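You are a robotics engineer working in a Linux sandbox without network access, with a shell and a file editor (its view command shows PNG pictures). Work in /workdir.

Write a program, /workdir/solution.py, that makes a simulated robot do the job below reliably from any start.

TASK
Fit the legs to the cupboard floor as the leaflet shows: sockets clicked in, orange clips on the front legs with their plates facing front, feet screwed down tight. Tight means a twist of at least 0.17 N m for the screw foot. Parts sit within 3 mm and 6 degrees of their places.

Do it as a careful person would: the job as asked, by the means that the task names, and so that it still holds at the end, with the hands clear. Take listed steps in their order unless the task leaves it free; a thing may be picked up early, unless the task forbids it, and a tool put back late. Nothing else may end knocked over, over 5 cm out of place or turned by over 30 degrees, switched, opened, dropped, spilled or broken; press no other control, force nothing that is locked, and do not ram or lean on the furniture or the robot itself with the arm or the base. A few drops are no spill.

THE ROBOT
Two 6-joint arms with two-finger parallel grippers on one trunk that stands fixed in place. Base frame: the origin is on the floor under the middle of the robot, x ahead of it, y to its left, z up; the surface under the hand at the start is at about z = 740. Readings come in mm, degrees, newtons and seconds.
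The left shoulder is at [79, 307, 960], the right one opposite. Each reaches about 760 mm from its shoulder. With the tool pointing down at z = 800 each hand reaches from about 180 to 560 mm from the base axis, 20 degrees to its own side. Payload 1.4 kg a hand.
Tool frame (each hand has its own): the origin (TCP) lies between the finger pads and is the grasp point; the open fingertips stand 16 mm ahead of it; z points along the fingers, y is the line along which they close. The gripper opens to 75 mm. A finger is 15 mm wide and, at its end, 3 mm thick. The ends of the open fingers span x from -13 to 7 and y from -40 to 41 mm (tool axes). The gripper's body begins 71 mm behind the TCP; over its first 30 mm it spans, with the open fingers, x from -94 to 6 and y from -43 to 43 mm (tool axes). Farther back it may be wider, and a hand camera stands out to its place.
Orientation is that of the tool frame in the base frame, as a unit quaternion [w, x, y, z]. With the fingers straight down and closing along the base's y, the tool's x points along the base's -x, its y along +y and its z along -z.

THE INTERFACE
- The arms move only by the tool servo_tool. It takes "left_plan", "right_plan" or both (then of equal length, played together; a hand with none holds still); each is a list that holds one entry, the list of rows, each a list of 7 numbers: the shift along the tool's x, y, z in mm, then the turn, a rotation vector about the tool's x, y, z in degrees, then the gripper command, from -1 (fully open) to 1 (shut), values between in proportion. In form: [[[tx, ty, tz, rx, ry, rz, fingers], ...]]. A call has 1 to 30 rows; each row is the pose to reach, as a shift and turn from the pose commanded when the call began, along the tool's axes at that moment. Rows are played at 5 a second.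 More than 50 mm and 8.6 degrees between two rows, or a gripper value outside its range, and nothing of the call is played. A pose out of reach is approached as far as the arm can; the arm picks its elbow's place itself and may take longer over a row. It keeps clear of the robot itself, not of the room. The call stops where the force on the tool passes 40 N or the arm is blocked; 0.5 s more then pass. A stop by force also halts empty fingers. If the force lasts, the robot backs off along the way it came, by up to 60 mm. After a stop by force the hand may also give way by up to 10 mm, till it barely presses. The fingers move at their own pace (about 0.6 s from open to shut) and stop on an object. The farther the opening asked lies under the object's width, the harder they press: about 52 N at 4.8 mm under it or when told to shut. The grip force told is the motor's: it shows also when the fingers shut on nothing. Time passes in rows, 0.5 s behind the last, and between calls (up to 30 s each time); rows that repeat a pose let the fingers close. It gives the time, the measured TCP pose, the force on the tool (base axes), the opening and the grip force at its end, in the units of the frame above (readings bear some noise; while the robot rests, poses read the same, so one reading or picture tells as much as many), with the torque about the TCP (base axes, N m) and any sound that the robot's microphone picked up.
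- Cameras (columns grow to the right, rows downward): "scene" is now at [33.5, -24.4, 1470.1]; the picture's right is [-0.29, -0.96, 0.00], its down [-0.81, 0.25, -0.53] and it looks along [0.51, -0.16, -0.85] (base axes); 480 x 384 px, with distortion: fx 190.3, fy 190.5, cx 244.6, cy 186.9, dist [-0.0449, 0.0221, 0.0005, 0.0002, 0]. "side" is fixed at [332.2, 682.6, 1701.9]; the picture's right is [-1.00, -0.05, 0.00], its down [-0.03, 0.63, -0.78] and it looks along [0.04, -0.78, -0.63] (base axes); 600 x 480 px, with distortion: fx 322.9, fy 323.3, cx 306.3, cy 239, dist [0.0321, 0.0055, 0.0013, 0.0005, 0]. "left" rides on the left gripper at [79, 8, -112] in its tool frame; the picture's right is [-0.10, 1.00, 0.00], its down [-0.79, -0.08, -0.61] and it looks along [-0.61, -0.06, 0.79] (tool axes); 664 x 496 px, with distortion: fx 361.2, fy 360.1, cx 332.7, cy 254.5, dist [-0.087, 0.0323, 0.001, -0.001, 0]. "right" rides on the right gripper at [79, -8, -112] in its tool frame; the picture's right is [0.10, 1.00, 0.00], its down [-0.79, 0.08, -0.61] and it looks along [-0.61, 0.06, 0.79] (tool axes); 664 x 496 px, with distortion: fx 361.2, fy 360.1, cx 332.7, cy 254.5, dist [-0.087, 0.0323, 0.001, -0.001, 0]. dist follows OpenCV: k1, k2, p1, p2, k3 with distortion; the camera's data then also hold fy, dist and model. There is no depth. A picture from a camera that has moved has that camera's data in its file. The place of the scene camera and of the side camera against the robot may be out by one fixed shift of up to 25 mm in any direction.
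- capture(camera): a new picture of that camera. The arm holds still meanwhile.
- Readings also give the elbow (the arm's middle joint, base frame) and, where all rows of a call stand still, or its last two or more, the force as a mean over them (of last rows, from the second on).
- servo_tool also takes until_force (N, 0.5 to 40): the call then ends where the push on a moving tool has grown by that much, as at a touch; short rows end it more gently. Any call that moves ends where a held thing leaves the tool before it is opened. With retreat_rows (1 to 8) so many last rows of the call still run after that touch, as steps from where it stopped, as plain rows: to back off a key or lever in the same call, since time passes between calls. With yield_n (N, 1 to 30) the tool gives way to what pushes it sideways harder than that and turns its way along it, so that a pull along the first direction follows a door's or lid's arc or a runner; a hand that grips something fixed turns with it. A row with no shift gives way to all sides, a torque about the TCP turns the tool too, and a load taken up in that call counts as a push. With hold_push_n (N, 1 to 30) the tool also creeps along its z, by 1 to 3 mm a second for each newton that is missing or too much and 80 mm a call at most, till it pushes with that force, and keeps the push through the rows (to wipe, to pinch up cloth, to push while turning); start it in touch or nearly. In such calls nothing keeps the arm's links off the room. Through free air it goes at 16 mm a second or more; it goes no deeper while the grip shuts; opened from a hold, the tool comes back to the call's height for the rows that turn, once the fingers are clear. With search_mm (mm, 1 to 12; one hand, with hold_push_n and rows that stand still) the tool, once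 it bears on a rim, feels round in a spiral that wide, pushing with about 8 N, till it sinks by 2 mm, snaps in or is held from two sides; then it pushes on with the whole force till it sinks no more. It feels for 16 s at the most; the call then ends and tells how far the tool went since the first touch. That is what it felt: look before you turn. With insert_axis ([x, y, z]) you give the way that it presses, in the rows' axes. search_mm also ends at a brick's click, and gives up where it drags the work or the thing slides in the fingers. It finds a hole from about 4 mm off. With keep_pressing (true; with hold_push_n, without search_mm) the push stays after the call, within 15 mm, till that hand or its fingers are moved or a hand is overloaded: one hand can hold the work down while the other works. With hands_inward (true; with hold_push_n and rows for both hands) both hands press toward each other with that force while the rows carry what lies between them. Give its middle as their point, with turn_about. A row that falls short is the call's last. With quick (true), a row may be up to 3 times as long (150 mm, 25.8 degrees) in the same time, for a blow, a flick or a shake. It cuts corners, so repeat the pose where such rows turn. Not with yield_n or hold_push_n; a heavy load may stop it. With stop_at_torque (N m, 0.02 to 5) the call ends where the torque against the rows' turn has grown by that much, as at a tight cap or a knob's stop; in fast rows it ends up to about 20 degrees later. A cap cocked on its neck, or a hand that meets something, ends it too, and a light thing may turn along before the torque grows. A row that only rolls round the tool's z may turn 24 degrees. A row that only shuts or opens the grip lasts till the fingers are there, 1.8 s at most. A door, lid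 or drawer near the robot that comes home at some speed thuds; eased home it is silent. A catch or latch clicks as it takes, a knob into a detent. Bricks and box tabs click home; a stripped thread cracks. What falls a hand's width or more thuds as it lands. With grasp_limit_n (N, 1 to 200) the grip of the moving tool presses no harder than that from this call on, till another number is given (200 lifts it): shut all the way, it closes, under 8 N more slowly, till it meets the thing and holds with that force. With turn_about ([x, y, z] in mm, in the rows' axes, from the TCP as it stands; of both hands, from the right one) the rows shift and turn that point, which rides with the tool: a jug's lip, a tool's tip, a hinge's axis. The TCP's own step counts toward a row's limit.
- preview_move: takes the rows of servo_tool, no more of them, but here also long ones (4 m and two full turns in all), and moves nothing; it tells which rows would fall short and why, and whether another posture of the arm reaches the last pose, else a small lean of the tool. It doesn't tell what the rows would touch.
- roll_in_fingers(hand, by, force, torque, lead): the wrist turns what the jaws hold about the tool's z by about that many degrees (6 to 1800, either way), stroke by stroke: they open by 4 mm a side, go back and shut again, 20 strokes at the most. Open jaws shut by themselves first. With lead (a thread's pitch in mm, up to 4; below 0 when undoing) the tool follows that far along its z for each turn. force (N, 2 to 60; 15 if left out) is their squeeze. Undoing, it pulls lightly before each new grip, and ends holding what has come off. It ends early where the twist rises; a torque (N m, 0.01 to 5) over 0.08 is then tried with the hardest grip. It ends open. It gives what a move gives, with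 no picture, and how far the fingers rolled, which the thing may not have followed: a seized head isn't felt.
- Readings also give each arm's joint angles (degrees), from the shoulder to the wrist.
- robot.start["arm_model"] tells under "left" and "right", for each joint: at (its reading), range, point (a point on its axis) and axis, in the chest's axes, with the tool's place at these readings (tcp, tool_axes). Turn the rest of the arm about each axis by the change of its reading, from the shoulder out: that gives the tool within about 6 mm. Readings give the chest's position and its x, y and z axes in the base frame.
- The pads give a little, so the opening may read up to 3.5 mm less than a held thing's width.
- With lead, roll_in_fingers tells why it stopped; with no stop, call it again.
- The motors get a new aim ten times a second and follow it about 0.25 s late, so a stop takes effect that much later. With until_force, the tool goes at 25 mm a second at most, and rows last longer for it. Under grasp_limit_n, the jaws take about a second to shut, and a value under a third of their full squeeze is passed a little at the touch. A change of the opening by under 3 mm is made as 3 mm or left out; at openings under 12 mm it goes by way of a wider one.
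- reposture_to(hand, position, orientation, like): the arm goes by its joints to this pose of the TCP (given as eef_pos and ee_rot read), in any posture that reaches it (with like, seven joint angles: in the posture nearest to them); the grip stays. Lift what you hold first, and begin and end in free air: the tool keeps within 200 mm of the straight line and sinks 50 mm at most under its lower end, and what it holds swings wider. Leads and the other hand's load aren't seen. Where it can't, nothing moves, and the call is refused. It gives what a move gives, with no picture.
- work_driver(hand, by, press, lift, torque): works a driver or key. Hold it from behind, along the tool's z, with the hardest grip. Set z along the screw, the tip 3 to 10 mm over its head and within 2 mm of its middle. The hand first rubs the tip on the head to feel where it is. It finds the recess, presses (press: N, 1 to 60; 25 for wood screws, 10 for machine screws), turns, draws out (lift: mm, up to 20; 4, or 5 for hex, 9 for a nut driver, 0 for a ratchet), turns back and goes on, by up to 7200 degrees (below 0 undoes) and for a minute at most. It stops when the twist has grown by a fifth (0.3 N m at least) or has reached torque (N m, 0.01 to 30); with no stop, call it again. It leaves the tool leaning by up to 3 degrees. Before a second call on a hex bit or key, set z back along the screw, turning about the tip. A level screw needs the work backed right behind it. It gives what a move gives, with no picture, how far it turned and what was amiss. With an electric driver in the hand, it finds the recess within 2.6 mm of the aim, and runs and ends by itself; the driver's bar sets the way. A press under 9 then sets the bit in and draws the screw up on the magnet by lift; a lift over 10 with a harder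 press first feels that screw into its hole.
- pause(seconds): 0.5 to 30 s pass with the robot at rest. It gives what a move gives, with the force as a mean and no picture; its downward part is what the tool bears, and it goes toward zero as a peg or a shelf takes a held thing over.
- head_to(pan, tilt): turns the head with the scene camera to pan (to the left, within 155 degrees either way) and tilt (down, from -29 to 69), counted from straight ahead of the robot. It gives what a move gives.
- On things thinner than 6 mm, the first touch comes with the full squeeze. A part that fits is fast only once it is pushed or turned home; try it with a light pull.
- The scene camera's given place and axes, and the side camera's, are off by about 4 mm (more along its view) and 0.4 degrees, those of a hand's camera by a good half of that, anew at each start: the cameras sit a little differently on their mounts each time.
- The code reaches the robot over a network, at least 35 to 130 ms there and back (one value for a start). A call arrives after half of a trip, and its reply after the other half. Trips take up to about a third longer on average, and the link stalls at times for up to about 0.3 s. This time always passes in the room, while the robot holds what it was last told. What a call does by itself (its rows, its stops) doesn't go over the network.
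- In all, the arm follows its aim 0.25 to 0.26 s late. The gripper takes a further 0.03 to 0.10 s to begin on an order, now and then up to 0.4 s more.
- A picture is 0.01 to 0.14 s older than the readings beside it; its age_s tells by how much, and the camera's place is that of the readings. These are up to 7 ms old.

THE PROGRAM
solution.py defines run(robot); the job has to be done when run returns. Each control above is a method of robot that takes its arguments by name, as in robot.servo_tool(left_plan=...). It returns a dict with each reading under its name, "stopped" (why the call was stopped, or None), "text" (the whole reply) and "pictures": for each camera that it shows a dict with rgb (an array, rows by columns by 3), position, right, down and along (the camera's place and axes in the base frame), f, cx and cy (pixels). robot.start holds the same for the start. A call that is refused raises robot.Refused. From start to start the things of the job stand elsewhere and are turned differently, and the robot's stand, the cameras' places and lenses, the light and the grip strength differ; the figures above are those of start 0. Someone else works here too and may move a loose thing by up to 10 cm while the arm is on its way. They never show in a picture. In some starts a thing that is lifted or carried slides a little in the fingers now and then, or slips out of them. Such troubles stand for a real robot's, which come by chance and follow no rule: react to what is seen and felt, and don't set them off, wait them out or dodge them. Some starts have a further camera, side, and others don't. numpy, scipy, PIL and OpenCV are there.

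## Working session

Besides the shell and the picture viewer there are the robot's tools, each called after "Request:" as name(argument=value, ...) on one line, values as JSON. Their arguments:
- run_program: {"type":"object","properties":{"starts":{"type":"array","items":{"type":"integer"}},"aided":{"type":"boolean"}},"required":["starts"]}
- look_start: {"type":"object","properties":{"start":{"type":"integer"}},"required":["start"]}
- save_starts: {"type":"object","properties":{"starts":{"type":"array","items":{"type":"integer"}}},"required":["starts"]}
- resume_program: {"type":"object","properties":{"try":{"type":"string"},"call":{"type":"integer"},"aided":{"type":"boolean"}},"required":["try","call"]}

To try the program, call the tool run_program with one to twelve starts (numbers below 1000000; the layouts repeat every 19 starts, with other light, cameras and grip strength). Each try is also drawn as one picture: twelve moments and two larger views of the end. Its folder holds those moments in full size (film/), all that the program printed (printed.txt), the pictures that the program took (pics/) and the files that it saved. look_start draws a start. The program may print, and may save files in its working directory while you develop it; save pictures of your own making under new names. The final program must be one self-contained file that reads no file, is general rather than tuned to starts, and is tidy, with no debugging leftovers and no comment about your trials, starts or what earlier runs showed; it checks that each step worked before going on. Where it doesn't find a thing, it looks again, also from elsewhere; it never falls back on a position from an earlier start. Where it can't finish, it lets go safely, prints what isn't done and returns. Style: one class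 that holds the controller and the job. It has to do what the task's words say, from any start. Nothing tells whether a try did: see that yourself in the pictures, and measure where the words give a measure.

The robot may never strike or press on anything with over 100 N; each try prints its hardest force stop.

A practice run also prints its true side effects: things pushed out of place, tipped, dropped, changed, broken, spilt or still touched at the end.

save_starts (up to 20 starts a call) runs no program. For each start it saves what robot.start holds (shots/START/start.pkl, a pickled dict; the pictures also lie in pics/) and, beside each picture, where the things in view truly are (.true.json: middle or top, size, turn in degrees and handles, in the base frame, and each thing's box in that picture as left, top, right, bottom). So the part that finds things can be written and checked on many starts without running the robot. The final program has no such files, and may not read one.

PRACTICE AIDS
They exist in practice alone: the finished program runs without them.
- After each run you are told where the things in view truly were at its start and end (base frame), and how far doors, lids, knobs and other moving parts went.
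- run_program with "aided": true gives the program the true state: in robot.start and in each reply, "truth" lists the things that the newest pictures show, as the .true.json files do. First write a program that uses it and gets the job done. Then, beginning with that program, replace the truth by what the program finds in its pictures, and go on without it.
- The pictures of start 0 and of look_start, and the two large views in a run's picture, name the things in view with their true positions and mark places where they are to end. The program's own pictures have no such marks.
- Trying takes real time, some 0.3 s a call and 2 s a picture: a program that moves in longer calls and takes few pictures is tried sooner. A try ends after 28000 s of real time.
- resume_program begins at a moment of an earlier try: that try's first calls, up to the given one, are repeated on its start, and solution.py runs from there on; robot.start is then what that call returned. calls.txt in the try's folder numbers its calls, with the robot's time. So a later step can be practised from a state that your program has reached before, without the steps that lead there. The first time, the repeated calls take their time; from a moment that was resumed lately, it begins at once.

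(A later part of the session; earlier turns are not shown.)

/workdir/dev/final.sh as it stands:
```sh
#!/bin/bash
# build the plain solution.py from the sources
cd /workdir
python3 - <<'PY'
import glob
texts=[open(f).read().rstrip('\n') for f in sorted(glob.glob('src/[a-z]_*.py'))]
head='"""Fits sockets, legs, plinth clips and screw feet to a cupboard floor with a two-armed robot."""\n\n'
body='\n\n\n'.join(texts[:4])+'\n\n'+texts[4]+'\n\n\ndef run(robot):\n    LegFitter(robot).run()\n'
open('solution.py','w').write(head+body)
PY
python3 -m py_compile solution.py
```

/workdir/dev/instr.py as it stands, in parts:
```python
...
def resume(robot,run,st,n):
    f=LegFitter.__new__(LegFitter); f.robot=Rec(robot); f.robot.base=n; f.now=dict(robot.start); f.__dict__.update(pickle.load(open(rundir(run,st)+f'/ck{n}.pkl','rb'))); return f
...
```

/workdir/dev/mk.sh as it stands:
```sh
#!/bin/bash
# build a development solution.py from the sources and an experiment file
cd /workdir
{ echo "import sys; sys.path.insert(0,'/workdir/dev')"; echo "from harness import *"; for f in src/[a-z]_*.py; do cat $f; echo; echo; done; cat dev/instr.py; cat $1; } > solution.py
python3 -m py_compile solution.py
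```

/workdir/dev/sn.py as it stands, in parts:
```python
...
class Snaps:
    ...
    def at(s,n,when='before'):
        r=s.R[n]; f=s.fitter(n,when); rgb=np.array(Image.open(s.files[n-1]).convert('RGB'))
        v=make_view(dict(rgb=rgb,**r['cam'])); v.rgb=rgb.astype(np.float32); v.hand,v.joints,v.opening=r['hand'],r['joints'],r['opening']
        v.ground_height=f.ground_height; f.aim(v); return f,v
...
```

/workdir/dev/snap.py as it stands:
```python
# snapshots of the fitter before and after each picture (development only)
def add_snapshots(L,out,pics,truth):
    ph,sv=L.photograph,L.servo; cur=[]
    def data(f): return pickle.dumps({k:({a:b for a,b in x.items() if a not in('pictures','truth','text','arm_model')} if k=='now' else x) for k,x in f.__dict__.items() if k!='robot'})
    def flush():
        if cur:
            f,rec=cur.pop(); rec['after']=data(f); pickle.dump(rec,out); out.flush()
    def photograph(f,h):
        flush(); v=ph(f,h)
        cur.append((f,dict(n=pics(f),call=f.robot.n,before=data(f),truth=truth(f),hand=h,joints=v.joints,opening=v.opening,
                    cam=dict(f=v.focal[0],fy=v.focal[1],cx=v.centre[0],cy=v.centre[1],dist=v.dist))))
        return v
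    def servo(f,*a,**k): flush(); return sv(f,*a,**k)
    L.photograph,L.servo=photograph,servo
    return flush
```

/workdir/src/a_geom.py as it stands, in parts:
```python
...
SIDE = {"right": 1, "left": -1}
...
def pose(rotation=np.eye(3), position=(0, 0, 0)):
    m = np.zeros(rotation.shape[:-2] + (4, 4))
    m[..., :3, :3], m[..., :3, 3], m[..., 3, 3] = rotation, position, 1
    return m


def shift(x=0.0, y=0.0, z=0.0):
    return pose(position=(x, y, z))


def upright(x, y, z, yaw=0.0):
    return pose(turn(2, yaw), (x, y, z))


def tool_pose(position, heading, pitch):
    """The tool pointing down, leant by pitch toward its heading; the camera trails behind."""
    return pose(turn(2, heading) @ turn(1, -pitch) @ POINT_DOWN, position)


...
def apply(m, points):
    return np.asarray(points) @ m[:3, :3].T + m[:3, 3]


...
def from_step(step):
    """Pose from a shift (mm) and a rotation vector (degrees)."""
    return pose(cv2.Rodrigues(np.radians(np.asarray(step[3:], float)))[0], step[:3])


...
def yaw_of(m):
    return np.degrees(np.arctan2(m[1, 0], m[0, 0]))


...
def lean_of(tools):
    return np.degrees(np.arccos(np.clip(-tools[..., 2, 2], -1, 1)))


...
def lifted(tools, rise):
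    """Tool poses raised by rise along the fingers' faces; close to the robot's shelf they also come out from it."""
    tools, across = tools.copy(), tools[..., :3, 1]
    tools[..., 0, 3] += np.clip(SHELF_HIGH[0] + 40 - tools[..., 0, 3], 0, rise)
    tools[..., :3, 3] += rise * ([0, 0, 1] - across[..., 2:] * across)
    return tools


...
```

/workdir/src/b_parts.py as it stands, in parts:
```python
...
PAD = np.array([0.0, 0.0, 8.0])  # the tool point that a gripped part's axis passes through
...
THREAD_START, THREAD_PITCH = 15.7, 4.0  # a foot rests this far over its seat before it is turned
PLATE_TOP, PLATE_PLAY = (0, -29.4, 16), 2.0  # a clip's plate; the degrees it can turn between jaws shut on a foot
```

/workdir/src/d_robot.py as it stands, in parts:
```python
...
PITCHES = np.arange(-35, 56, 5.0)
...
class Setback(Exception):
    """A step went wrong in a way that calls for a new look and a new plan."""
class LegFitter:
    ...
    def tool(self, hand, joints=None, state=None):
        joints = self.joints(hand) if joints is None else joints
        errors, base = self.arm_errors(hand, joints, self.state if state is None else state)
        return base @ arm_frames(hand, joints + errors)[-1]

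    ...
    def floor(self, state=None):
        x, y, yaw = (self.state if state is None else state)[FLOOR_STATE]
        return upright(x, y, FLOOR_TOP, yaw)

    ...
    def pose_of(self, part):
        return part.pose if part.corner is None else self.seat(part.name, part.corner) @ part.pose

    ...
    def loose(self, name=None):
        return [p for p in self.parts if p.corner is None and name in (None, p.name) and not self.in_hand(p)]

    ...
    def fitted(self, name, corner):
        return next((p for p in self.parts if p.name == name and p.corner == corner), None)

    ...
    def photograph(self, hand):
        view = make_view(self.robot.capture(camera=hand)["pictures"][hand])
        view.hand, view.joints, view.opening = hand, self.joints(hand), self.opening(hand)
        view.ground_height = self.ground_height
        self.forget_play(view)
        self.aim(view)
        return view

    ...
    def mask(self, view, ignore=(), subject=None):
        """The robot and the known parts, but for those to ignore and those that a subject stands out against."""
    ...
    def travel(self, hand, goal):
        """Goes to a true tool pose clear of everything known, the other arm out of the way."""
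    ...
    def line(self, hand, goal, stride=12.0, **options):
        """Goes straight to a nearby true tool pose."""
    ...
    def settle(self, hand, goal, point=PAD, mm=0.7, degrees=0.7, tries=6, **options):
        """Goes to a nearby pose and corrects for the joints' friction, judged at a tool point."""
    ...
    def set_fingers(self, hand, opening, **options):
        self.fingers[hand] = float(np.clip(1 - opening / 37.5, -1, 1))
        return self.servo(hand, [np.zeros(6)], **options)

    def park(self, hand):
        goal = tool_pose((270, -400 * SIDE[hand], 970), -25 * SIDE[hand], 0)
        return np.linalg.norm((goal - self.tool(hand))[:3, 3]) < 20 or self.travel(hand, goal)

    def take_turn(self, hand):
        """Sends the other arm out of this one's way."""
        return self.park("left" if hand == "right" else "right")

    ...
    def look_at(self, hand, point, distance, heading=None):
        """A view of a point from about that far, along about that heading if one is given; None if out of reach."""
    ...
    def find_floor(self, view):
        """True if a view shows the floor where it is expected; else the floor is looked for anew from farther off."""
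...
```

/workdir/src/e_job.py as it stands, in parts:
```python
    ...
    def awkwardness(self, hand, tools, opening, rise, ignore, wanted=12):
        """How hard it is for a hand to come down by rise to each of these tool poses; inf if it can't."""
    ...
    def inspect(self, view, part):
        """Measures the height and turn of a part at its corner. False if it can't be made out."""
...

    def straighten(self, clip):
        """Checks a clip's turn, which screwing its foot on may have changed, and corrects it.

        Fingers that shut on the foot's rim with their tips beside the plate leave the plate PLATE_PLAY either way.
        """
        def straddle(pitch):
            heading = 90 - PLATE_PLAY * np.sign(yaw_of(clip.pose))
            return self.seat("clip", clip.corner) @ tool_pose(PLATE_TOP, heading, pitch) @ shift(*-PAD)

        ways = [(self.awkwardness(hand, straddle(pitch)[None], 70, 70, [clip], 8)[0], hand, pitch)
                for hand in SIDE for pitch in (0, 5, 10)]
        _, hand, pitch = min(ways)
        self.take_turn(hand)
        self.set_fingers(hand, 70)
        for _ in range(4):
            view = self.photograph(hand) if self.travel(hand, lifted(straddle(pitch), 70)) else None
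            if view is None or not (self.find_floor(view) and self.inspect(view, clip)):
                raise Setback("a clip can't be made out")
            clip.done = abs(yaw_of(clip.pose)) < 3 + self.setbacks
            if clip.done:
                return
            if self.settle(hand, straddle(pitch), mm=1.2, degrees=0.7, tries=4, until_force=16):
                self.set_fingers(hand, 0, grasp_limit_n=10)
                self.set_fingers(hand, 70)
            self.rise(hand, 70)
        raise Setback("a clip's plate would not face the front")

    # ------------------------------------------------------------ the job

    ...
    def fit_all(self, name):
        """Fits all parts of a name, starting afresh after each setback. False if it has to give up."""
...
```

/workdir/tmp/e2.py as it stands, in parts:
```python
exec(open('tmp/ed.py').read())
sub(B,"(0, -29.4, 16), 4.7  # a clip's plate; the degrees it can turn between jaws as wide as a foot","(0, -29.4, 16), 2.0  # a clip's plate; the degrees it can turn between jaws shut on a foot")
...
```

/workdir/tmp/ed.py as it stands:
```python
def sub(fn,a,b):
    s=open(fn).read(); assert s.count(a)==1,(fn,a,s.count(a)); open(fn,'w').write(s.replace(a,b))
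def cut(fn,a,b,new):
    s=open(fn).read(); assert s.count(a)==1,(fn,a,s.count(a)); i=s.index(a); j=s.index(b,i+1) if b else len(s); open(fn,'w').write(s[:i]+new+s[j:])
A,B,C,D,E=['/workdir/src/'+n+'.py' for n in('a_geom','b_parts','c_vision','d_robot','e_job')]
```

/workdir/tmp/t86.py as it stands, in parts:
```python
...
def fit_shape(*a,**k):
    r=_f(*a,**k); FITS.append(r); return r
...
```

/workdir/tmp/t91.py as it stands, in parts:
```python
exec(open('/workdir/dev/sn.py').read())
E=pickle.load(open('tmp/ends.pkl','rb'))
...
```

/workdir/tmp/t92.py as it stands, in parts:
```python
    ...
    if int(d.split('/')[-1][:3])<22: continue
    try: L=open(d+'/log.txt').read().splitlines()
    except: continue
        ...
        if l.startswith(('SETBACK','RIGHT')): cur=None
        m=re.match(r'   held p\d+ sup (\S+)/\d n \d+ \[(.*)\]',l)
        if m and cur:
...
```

```bash
cd /workdir && cat > tmp/t93.py <<'E'
exec(open('/workdir/dev/sn.py').read())
import re,collections
R=collections.defaultdict(list)
for d in sorted(glob.glob('runs/036_start*')):
    S=Snaps(36,int(d.split('start')[1])); cur=None
    for l in open(d+'/log.txt'):
        if l.startswith('PLAN'):
            w=l.replace('[',' ').replace(']',' ').split(); cur=(w[1],-float(w[6])); n=None
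        m=re.match(r'   locate p(\d+)',l)
        if m: n=int(m.group(1))
        m=re.match(r'   held p\d+ sup (\S+)/\d n \d+ \[(.*)\]',l)
        if m and cur and n:
            x=[float(v) for v in m.group(2).split()]; p=np.radians(cur[1]); up=-x[2]*np.cos(p)-x[0]*np.sin(p)
            f,v=S.at(n,'after'); part=min(f.loose(cur[0]),key=lambda p:np.linalg.norm(p.pose[:3,3]-f.tool(v.hand,v.joints)[:3,3])); P=part.pose
            g=fit_shape(v,part.kind.shape,lambda s:v.from_world@P@from_step(s),np.diag([5,5,5,.5,.5,3])**2,f.mask(v,[part],part))
            if float(m.group(1))>.85: R[cur[0]].append((up,g.x[2],g.support))
            cur=None
for k,v in R.items():
    a=np.array(v); print(k,len(a),'up',a[:,0].mean().round(1),a[:,0].std().round(2),'free',a[:,1].mean().round(1),a[:,1].std().round(2),'diff',(a[:,0]-a[:,1]).std().round(2),np.sort(a[:,0]-a[:,1])[[0,1,-2,-1]],a[:,2].min())
E
python3 tmp/t93.py 2>&1 | tail
```

```text
socket 26 up 0.6 0.91 free 0.5 0.98 diff 0.69 [-1.3 -0.8  0.9  2.8] 0.765625
leg 38 up 0.3 0.6 free -0.6 0.78 diff 0.54 [-0.8 -0.5  1.7  2. ] 0.8571428571428571
clip 21 up 0.2 0.6 free -0.5 0.41 diff 0.33 [-0.2  0.2  1.3  1.3] 0.9411764705882353
foot 16 up 0.4 0.71 free -0.0 0.66 diff 0.91 [-1.  -0.6  1.8  2.8] 0.7181818181818181
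```

```bash
cd /workdir && cat > tmp/e3.py <<'E'
exec(open('tmp/ed.py').read())
cut(E,'''    def straighten(self, clip):''','''    # ------------------------------------------------------------ the job''','''    # ------------------------------------------------------------ straightening

    def plate_skew(self, clip):
        """Measures how far a fitted clip's plate is turned from the front."""
        plate = apply(self.pose_of(clip), PLATE_TOP)
        for aside, hand in itertools.product((0, 40, -40), sorted(SIDE, key=lambda hand: SIDE[hand] * plate[1])):
            view = self.look_at(hand, plate, 200, yaw_of(self.floor()) + 90 + aside)
            if view is not None and self.find_floor(view) and self.inspect(view, clip):
                return yaw_of(clip.pose)
        raise Setback("a clip can't be made out")

    def pinch_plate(self, clip):
        """Shuts the fingers lightly on the ends of a clip's plate where it should be, which draws it there."""
        headings = np.array([-90, 90]) - PLATE_PLAY * np.sign(yaw_of(clip.pose))
        holds = np.array([tool_pose(PLATE_TOP, h, p) @ shift(*-PAD) for h in headings for p in PITCHES])
        tools = self.seat("clip", clip.corner) @ holds
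        costs = {hand: self.awkwardness(hand, tools, 70, 70, [clip], 8) + (lean_of(tools) / 25) ** 2 for hand in SIDE}
        hand = min(SIDE, key=lambda hand: costs[hand].min())
        choice = costs[hand].argmin()
        self.take_turn(hand)
        self.set_fingers(hand, 70)
        if np.isinf(costs[hand][choice]) or not self.travel(hand, lifted(tools[choice], 70)):
            raise Setback("no hand can get at a clip's plate")
        if self.find_floor(self.photograph(hand)):
            goal = self.seat("clip", clip.corner) @ holds[choice]
            if self.line(hand, lifted(goal, 70)) and self.settle(hand, goal, mm=1.0, tries=4, until_force=16):
                self.set_fingers(hand, 0, grasp_limit_n=10)
                self.set_fingers(hand, 70)
            self.line(hand, lifted(goal, 70))

    def straighten(self, clip):
        """Checks a clip's turn, which screwing its foot on may have changed, and corrects it."""
        for _ in range(3):
            clip.done = abs(self.plate_skew(clip)) < min(3.5 + self.setbacks, 6)
            if clip.done:
                return
            self.pinch_plate(clip)
        raise Setback("a clip's plate would not face the front")

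''')
sub(B,"# a clip's plate; the degrees it can turn between jaws shut on a foot","# a clip's plate, and the degrees of play it has between shut fingers")
E
python3 tmp/e3.py; grep -E "CHECKPOINT" runs/036_start201/log.txt | sed -n '/clip$/p' | sed -n 4,6p
cat > dev/x10.py <<'E'
def run(robot):
    f=resume(robot,36,201,CK)
    f.fit_all('clip')
    for c,target in ((0,9),(1,-10),(0,-7),(1,6)):
        clip=f.fitted('clip',c); global PLATE_TOP
        seat=f.seat; f.seat=lambda n,c: seat(n,c)@upright(0,0,0,target*(n=='clip')); clip.pose=upright(0,0,0,-target)
        f.pinch_plate(clip); del f.seat; clip.pose=upright(0,0,0,0)
        log('FORCED',c,target); clip.done=False
        f.fit_all('clip')
    for h in SIDE: f.park(h)
E
```

```text
CHECKPOINT 845 1275.9 clip
CHECKPOINT 848 1282.2 clip
CHECKPOINT 849 1283.1 clip
```

```bash
cd /workdir && sed -i 's/,CK)/,845)/; s/; global PLATE_TOP//' dev/x10.py && dev/mk.sh dev/x10.py
```

```text
(no output)
```

Request:
resume_program(try="036_start201", call=845, aided=true)

```text
start 201: the program crashed; ended at 1414 s after 126 calls; force stops 0; side effects: none; picture: runs/037_start201/film.png
truly, at the start (base frame, mm): cupboard floor middle [453.0, 27.0, 749.0], turned 7.0 degrees; cabinet leg middle [274.0, -181.0, 786.0], turned -76.0 degrees; cabinet leg middle [379.0, -175.0, 786.0], turned -86.0 degrees; cabinet leg middle [481.0, -167.0, 786.0], turned -78.0 degrees; cabinet leg middle [588.0, -170.0, 786.0], turned -84.0 degrees; plinth clip middle [388.0, -246.0, 748.0], turned -96.0 degrees; plinth clip middle [548.0, -242.0, 748.0], turned -106.0 degrees; leg socket middle [277.0, 225.0, 757.0], turned -94.0 degrees; screw foot middle [328.0, 310.0, 756.0], turned -150.0 degrees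; leg socket middle [410.0, 246.0, 757.0], turned -91.0 degrees; screw foot middle [605.0, 396.0, 756.0], turned -19.0 degrees; leg socket middle [497.0, 265.0, 757.0], turned -83.0 degrees; screw foot middle [526.0, 377.0, 756.0], turned -78.0 degrees; leg socket middle [574.0, 249.0, 757.0], turned -88.0 degrees; screw foot middle [672.0, 277.0, 756.0], turned -58.0 degrees; star knob middle [386.0, 540.0, 832.0], turned -90.0 degrees
truly, at the end (base frame, mm): cupboard floor middle [452.0, 27.0, 749.0], turned 8.0 degrees; cabinet leg middle [545.0, 124.0, 809.0], turned 6.0 degrees; cabinet leg middle [337.0, 96.0, 809.0], turned -84.0 degrees; cabinet leg middle [358.0, -62.0, 809.0], turned -82.0 degrees; cabinet leg middle [566.0, -34.0, 809.0], turned -82.0 degrees; plinth clip middle [358.0, -70.0, 807.0], turned -1.0 degrees; plinth clip middle [566.0, -42.0, 807.0], turned -2.0 degrees; leg socket middle [566.0, -35.0, 766.0], turned -172.0 degrees; screw foot middle [337.0, 96.0, 848.0], turned 171.0 degrees; leg socket middle [358.0, -62.0, 765.0], turned -172.0 degrees; screw foot middle [545.0, 124.0, 848.0], turned -48.0 degrees; leg socket middle [337.0, 97.0, 766.0], turned -82.0 degrees; screw foot middle [358.0, -62.0, 848.0], turned -138.0 degrees; leg socket middle [545.0, 124.0, 765.0], turned -82.0 degrees; screw foot middle [566.0, -34.0, 848.0], turned -81.0 degrees; cupboard legs leaflet middle [769.0, -50.0, 873.0], turned -100.0 degrees
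Trying again: no hand can get at a clip's plate.
Trying again: no hand can get at a clip's plate.
Trying again: no hand can get at a clip's plate.
Trying again: no hand can get at a clip's plate.
Trying again: no hand can get at a clip's plate.
Trying again: no hand can get at a clip's plate.
Trying again: no hand can get at a clip's plate.
Trying again: no hand can get at a clip's plate.
Trying again: no hand can get at a clip's plate.
Trying again: no hand can get at a clip's plate.
Trying again: no hand can get at a clip's plate.
Trying again: no hand can get at a clip's plate.
Trying again: no hand can get at a clip's plate.
Trying again: no hand can get at a clip's plate.
Trying again: no hand can get at a clip's plate.
Trying again: no hand can get at a clip's plate.
Trying again: no hand can get at a clip's plate.
Trying again: no hand can get at a clip's plate.
Trying again: no hand can get at a clip's plate.
Trying again: no hand can get at a clip's plate.
Traceback (most recent call last):
  File "solution.py", line 1992, in run
    f.pinch_plate(clip); del f.seat; clip.pose=upright(0,0,0,0)
    ~~~~~~~~~~~~~^^^^^^
  File "solution.py", line 1807, in pinch_plate
    raise Setback("no hand can get at a clip's plate")
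<run_path>.Setback: no hand can get at a clip's plate
```

```bash
cd /workdir && grep -E "INSPECT|FORCED|SETBACK|grasp_limit|PUSH|TRAVEL" runs/037_start201/log.txt | cut -c1-160
```

```text
  INSPECT p1 clip 1 True sup 1.00 n 53 [ 0.6  0.6  0.1 -0.1  0.  -8.6] z -0.6 yaw -2.7 true ([567.0, -42.0, 807.0], 5.0, 0) 8.0
  INSPECT p2 clip 0 True sup 1.00 n 59 [-0.3  0.4  0.4  0.  -0.1 -2.3] z -0.7 yaw 0.4 true ([359.0, -70.0, 807.0], 8.0, 0) 8.0
  #10 t=1290.2 servo r {'grasp_limit_n': 10} F [2.2, 1.7, 2.6] Tz -0.02 w 44.7 8.6 | 
FORCED 0 9
  INSPECT p4 clip 0 True sup 1.00 n 48 [-0.1  0.5 -1.   0.1 -0.2  8.8] z -1.0 yaw 8.8 true ([360.0, -69.0, 807.0], 17.0, 0) 8.0
  #20 t=1303.7 servo r {'grasp_limit_n': 10} F [1.1, -0.5, -0.5] Tz 0.03 w 44.7 9.6 | 
  INSPECT p6 clip 0 True sup 1.00 n 49 [-0.3  0.9 -0.3  0.  -0.  -9.5] z -1.3 yaw -0.7 true ([359.0, -69.0, 807.0], 7.0, 0) 8.0
  #35 t=1326.6 servo r {'grasp_limit_n': 10} F [1.0, 0.0, -0.4] Tz 0.06 w 43.5 7.5 | 
FORCED 1 -10
  INSPECT p8 clip 1 True sup 1.00 n 53 [ 0.5  0.9 -0.7 -0.1 -0.1 -9.7] z -0.7 yaw -9.7 true ([566.0, -42.0, 807.0], -2.0, 0) 8.0
SETBACK no hand can get at a clip's plate # 887 p 8 1338.1
  INSPECT p9 clip 1 True sup 0.98 n 52 [ 0.6  0.8 -0.  -0.   0.   0. ] z -0.8 yaw -9.7 true ([566.0, -42.0, 807.0], -2.0, 0) 8.0
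SETBACK no hand can get at a clip's plate # 891 p 9 1341.4
  INSPECT p10 clip 1 True sup 0.98 n 50 [ 0.6  0.7 -0.1 -0.   0.1  0.1] z -0.9 yaw -9.5 true ([566.0, -42.0, 807.0], -2.0, 0) 8.0
SETBACK no hand can get at a clip's plate # 895 p 10 1344.8
  INSPECT p11 clip 1 True sup 1.00 n 53 [ 0.4  0.8  0.  -0.1  0.  -0. ] z -0.8 yaw -9.6 true ([566.0, -42.0, 807.0], -2.0, 0) 8.0
SETBACK no hand can get at a clip's plate # 899 p 11 1347.9
  INSPECT p12 clip 1 True sup 0.98 n 52 [ 0.4  0.7  0.  -0.   0.1 -0.1] z -0.8 yaw -9.7 true ([566.0, -42.0, 807.0], -2.0, 0) 8.0
SETBACK no hand can get at a clip's plate # 903 p 12 1351.0
  INSPECT p13 clip 1 True sup 0.96 n 52 [ 0.5  0.7  0.  -0.   0.1  0.1] z -0.7 yaw -9.6 true ([566.0, -42.0, 807.0], -2.0, 0) 8.0
SETBACK no hand can get at a clip's plate # 907 p 13 1354.1
  INSPECT p14 clip 1 True sup 0.98 n 50 [ 0.4  0.8 -0.  -0.1  0.1  0.1] z -0.8 yaw -9.5 true ([566.0, -42.0, 807.0], -2.0, 0) 8.0
SETBACK no hand can get at a clip's plate # 911 p 14 1357.2
  INSPECT p15 clip 1 True sup 1.00 n 52 [ 0.4  0.6  0.1 -0.1  0.1 -0. ] z -0.7 yaw -9.6 true ([566.0, -42.0, 807.0], -2.0, 0) 8.0
SETBACK no hand can get at a clip's plate # 915 p 15 1360.5
  INSPECT p16 clip 1 True sup 1.00 n 53 [ 0.4  0.8 -0.2 -0.   0.1 -0. ] z -0.9 yaw -9.6 true ([566.0, -42.0, 807.0], -2.0, 0) 8.0
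SETBACK no hand can get at a clip's plate # 919 p 16 1363.7
  INSPECT p17 clip 1 True sup 1.00 n 52 [ 0.4  0.8  0.1 -0.1  0.  -0. ] z -0.8 yaw -9.6 true ([566.0, -42.0, 807.0], -2.0, 0) 8.0
SETBACK no hand can get at a clip's plate # 923 p 17 1366.8
  #84 t=1377.2 servo r {'grasp_limit_n': 10} F [-0.2, 0.2, -0.6] Tz 0.01 w 44.5 13.6 | 
FORCED 0 -7
  INSPECT p19 clip 1 True sup 0.98 n 50 [ 0.4  0.7  0.1 -0.   0.  -0.1] z -0.7 yaw -9.7 true ([566.0, -42.0, 807.0], -2.0, 0) 8.0
SETBACK no hand can get at a clip's plate # 934 p 19 1383.8
  INSPECT p20 clip 1 True sup 1.00 n 51 [ 0.5  0.7 -0.1 -0.1  0.1 -0.1] z -0.8 yaw -9.7 true ([566.0, -42.0, 807.0], -2.0, 0) 8.0
SETBACK no hand can get at a clip's plate # 938 p 20 1386.9
  INSPECT p21 clip 1 True sup 1.00 n 51 [ 0.5  0.7 -0.1 -0.   0.1  0.1] z -0.9 yaw -9.6 true ([566.0, -42.0, 807.0], -2.0, 0) 8.0
SETBACK no hand can get at a clip's plate # 942 p 21 1390.2
  INSPECT p22 clip 1 True sup 1.00 n 52 [ 0.4  0.8 -0.1 -0.1  0.1  0. ] z -1.0 yaw -9.6 true ([566.0, -42.0, 807.0], -2.0, 0) 8.0
SETBACK no hand can get at a clip's plate # 946 p 22 1393.3
  INSPECT p23 clip 1 True sup 1.00 n 53 [ 0.3  0.8  0.1 -0.1  0.1  0. ] z -0.9 yaw -9.6 true ([566.0, -42.0, 807.0], -2.0, 0) 8.0
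SETBACK no hand can get at a clip's plate # 950 p 23 1396.8
  INSPECT p24 clip 1 True sup 1.00 n 52 [ 0.6  0.7  0.  -0.  -0.  -0.4] z -0.8 yaw -9.9 true ([566.0, -42.0, 807.0], -2.0, 0) 8.0
SETBACK no hand can get at a clip's plate # 954 p 24 1399.9
  INSPECT p25 clip 1 True sup 0.96 n 53 [ 0.3  0.9 -0.1 -0.  -0.1  0.1] z -0.9 yaw -9.8 true ([566.0, -42.0, 807.0], -2.0, 0) 8.0
SETBACK no hand can get at a clip's plate # 958 p 25 1403.1
  INSPECT p26 clip 1 True sup 1.00 n 52 [ 0.4  0.7  0.1 -0.1  0.   0.1] z -0.9 yaw -9.7 true ([566.0, -42.0, 807.0], -2.0, 0) 8.0
SETBACK no hand can get at a clip's plate # 962 p 26 1406.5
  INSPECT p27 clip 1 True sup 1.00 n 54 [ 0.4  0.8  0.2 -0.  -0.1 -0.2] z -0.7 yaw -9.9 true ([566.0, -42.0, 807.0], -2.0, 0) 8.0
SETBACK no hand can get at a clip's plate # 966 p 27 1409.6
  INSPECT p28 clip 1 True sup 0.98 n 53 [ 0.4  0.8 -0.  -0.  -0.   0.1] z -0.7 yaw -9.8 true ([566.0, -42.0, 807.0], -2.0, 0) 8.0
SETBACK no hand can get at a clip's plate # 970 p 28 1412.7
```

```bash
cd /workdir && dev/final.sh && awk 'length>120{print FILENAME": "FNR}' solution.py; wc solution.py; python3 - <<'E'
import ast,re
s=open('/workdir/solution.py').read(); t=ast.parse(s)
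names=set()
for n in ast.walk(t):
    if isinstance(n,(ast.FunctionDef,ast.ClassDef)): names.add(n.name)
    if isinstance(n,ast.Name) and isinstance(n.ctx,ast.Store): names.add(n.id)
    if isinstance(n,ast.alias): names.add((n.asname or n.name))
    if isinstance(n,ast.arg): names.add(n.arg)
print([n for n in names if len(re.findall(r'\b'+re.escape(n)+r'\b',s))<2])
for f in ast.walk(t):
    if isinstance(f,ast.FunctionDef):
        st={n.id for n in ast.walk(f) if isinstance(n,ast.Name) and isinstance(n.ctx,ast.Store)}|{a.arg for a in f.args.args}
        ld={n.id for n in ast.walk(f) if isinstance(n,ast.Name) and isinstance(n.ctx,ast.Load)}
        if st-ld-{'_'}: print(f.name,st-ld-{'_'})
E
cp solution.py dev/cand3.py; rm -rf tmp/src_v3; cp -r src tmp/src_v3
```

```text
 1893 11932 99788 solution.py
['__init__']
locate {'self'}
```

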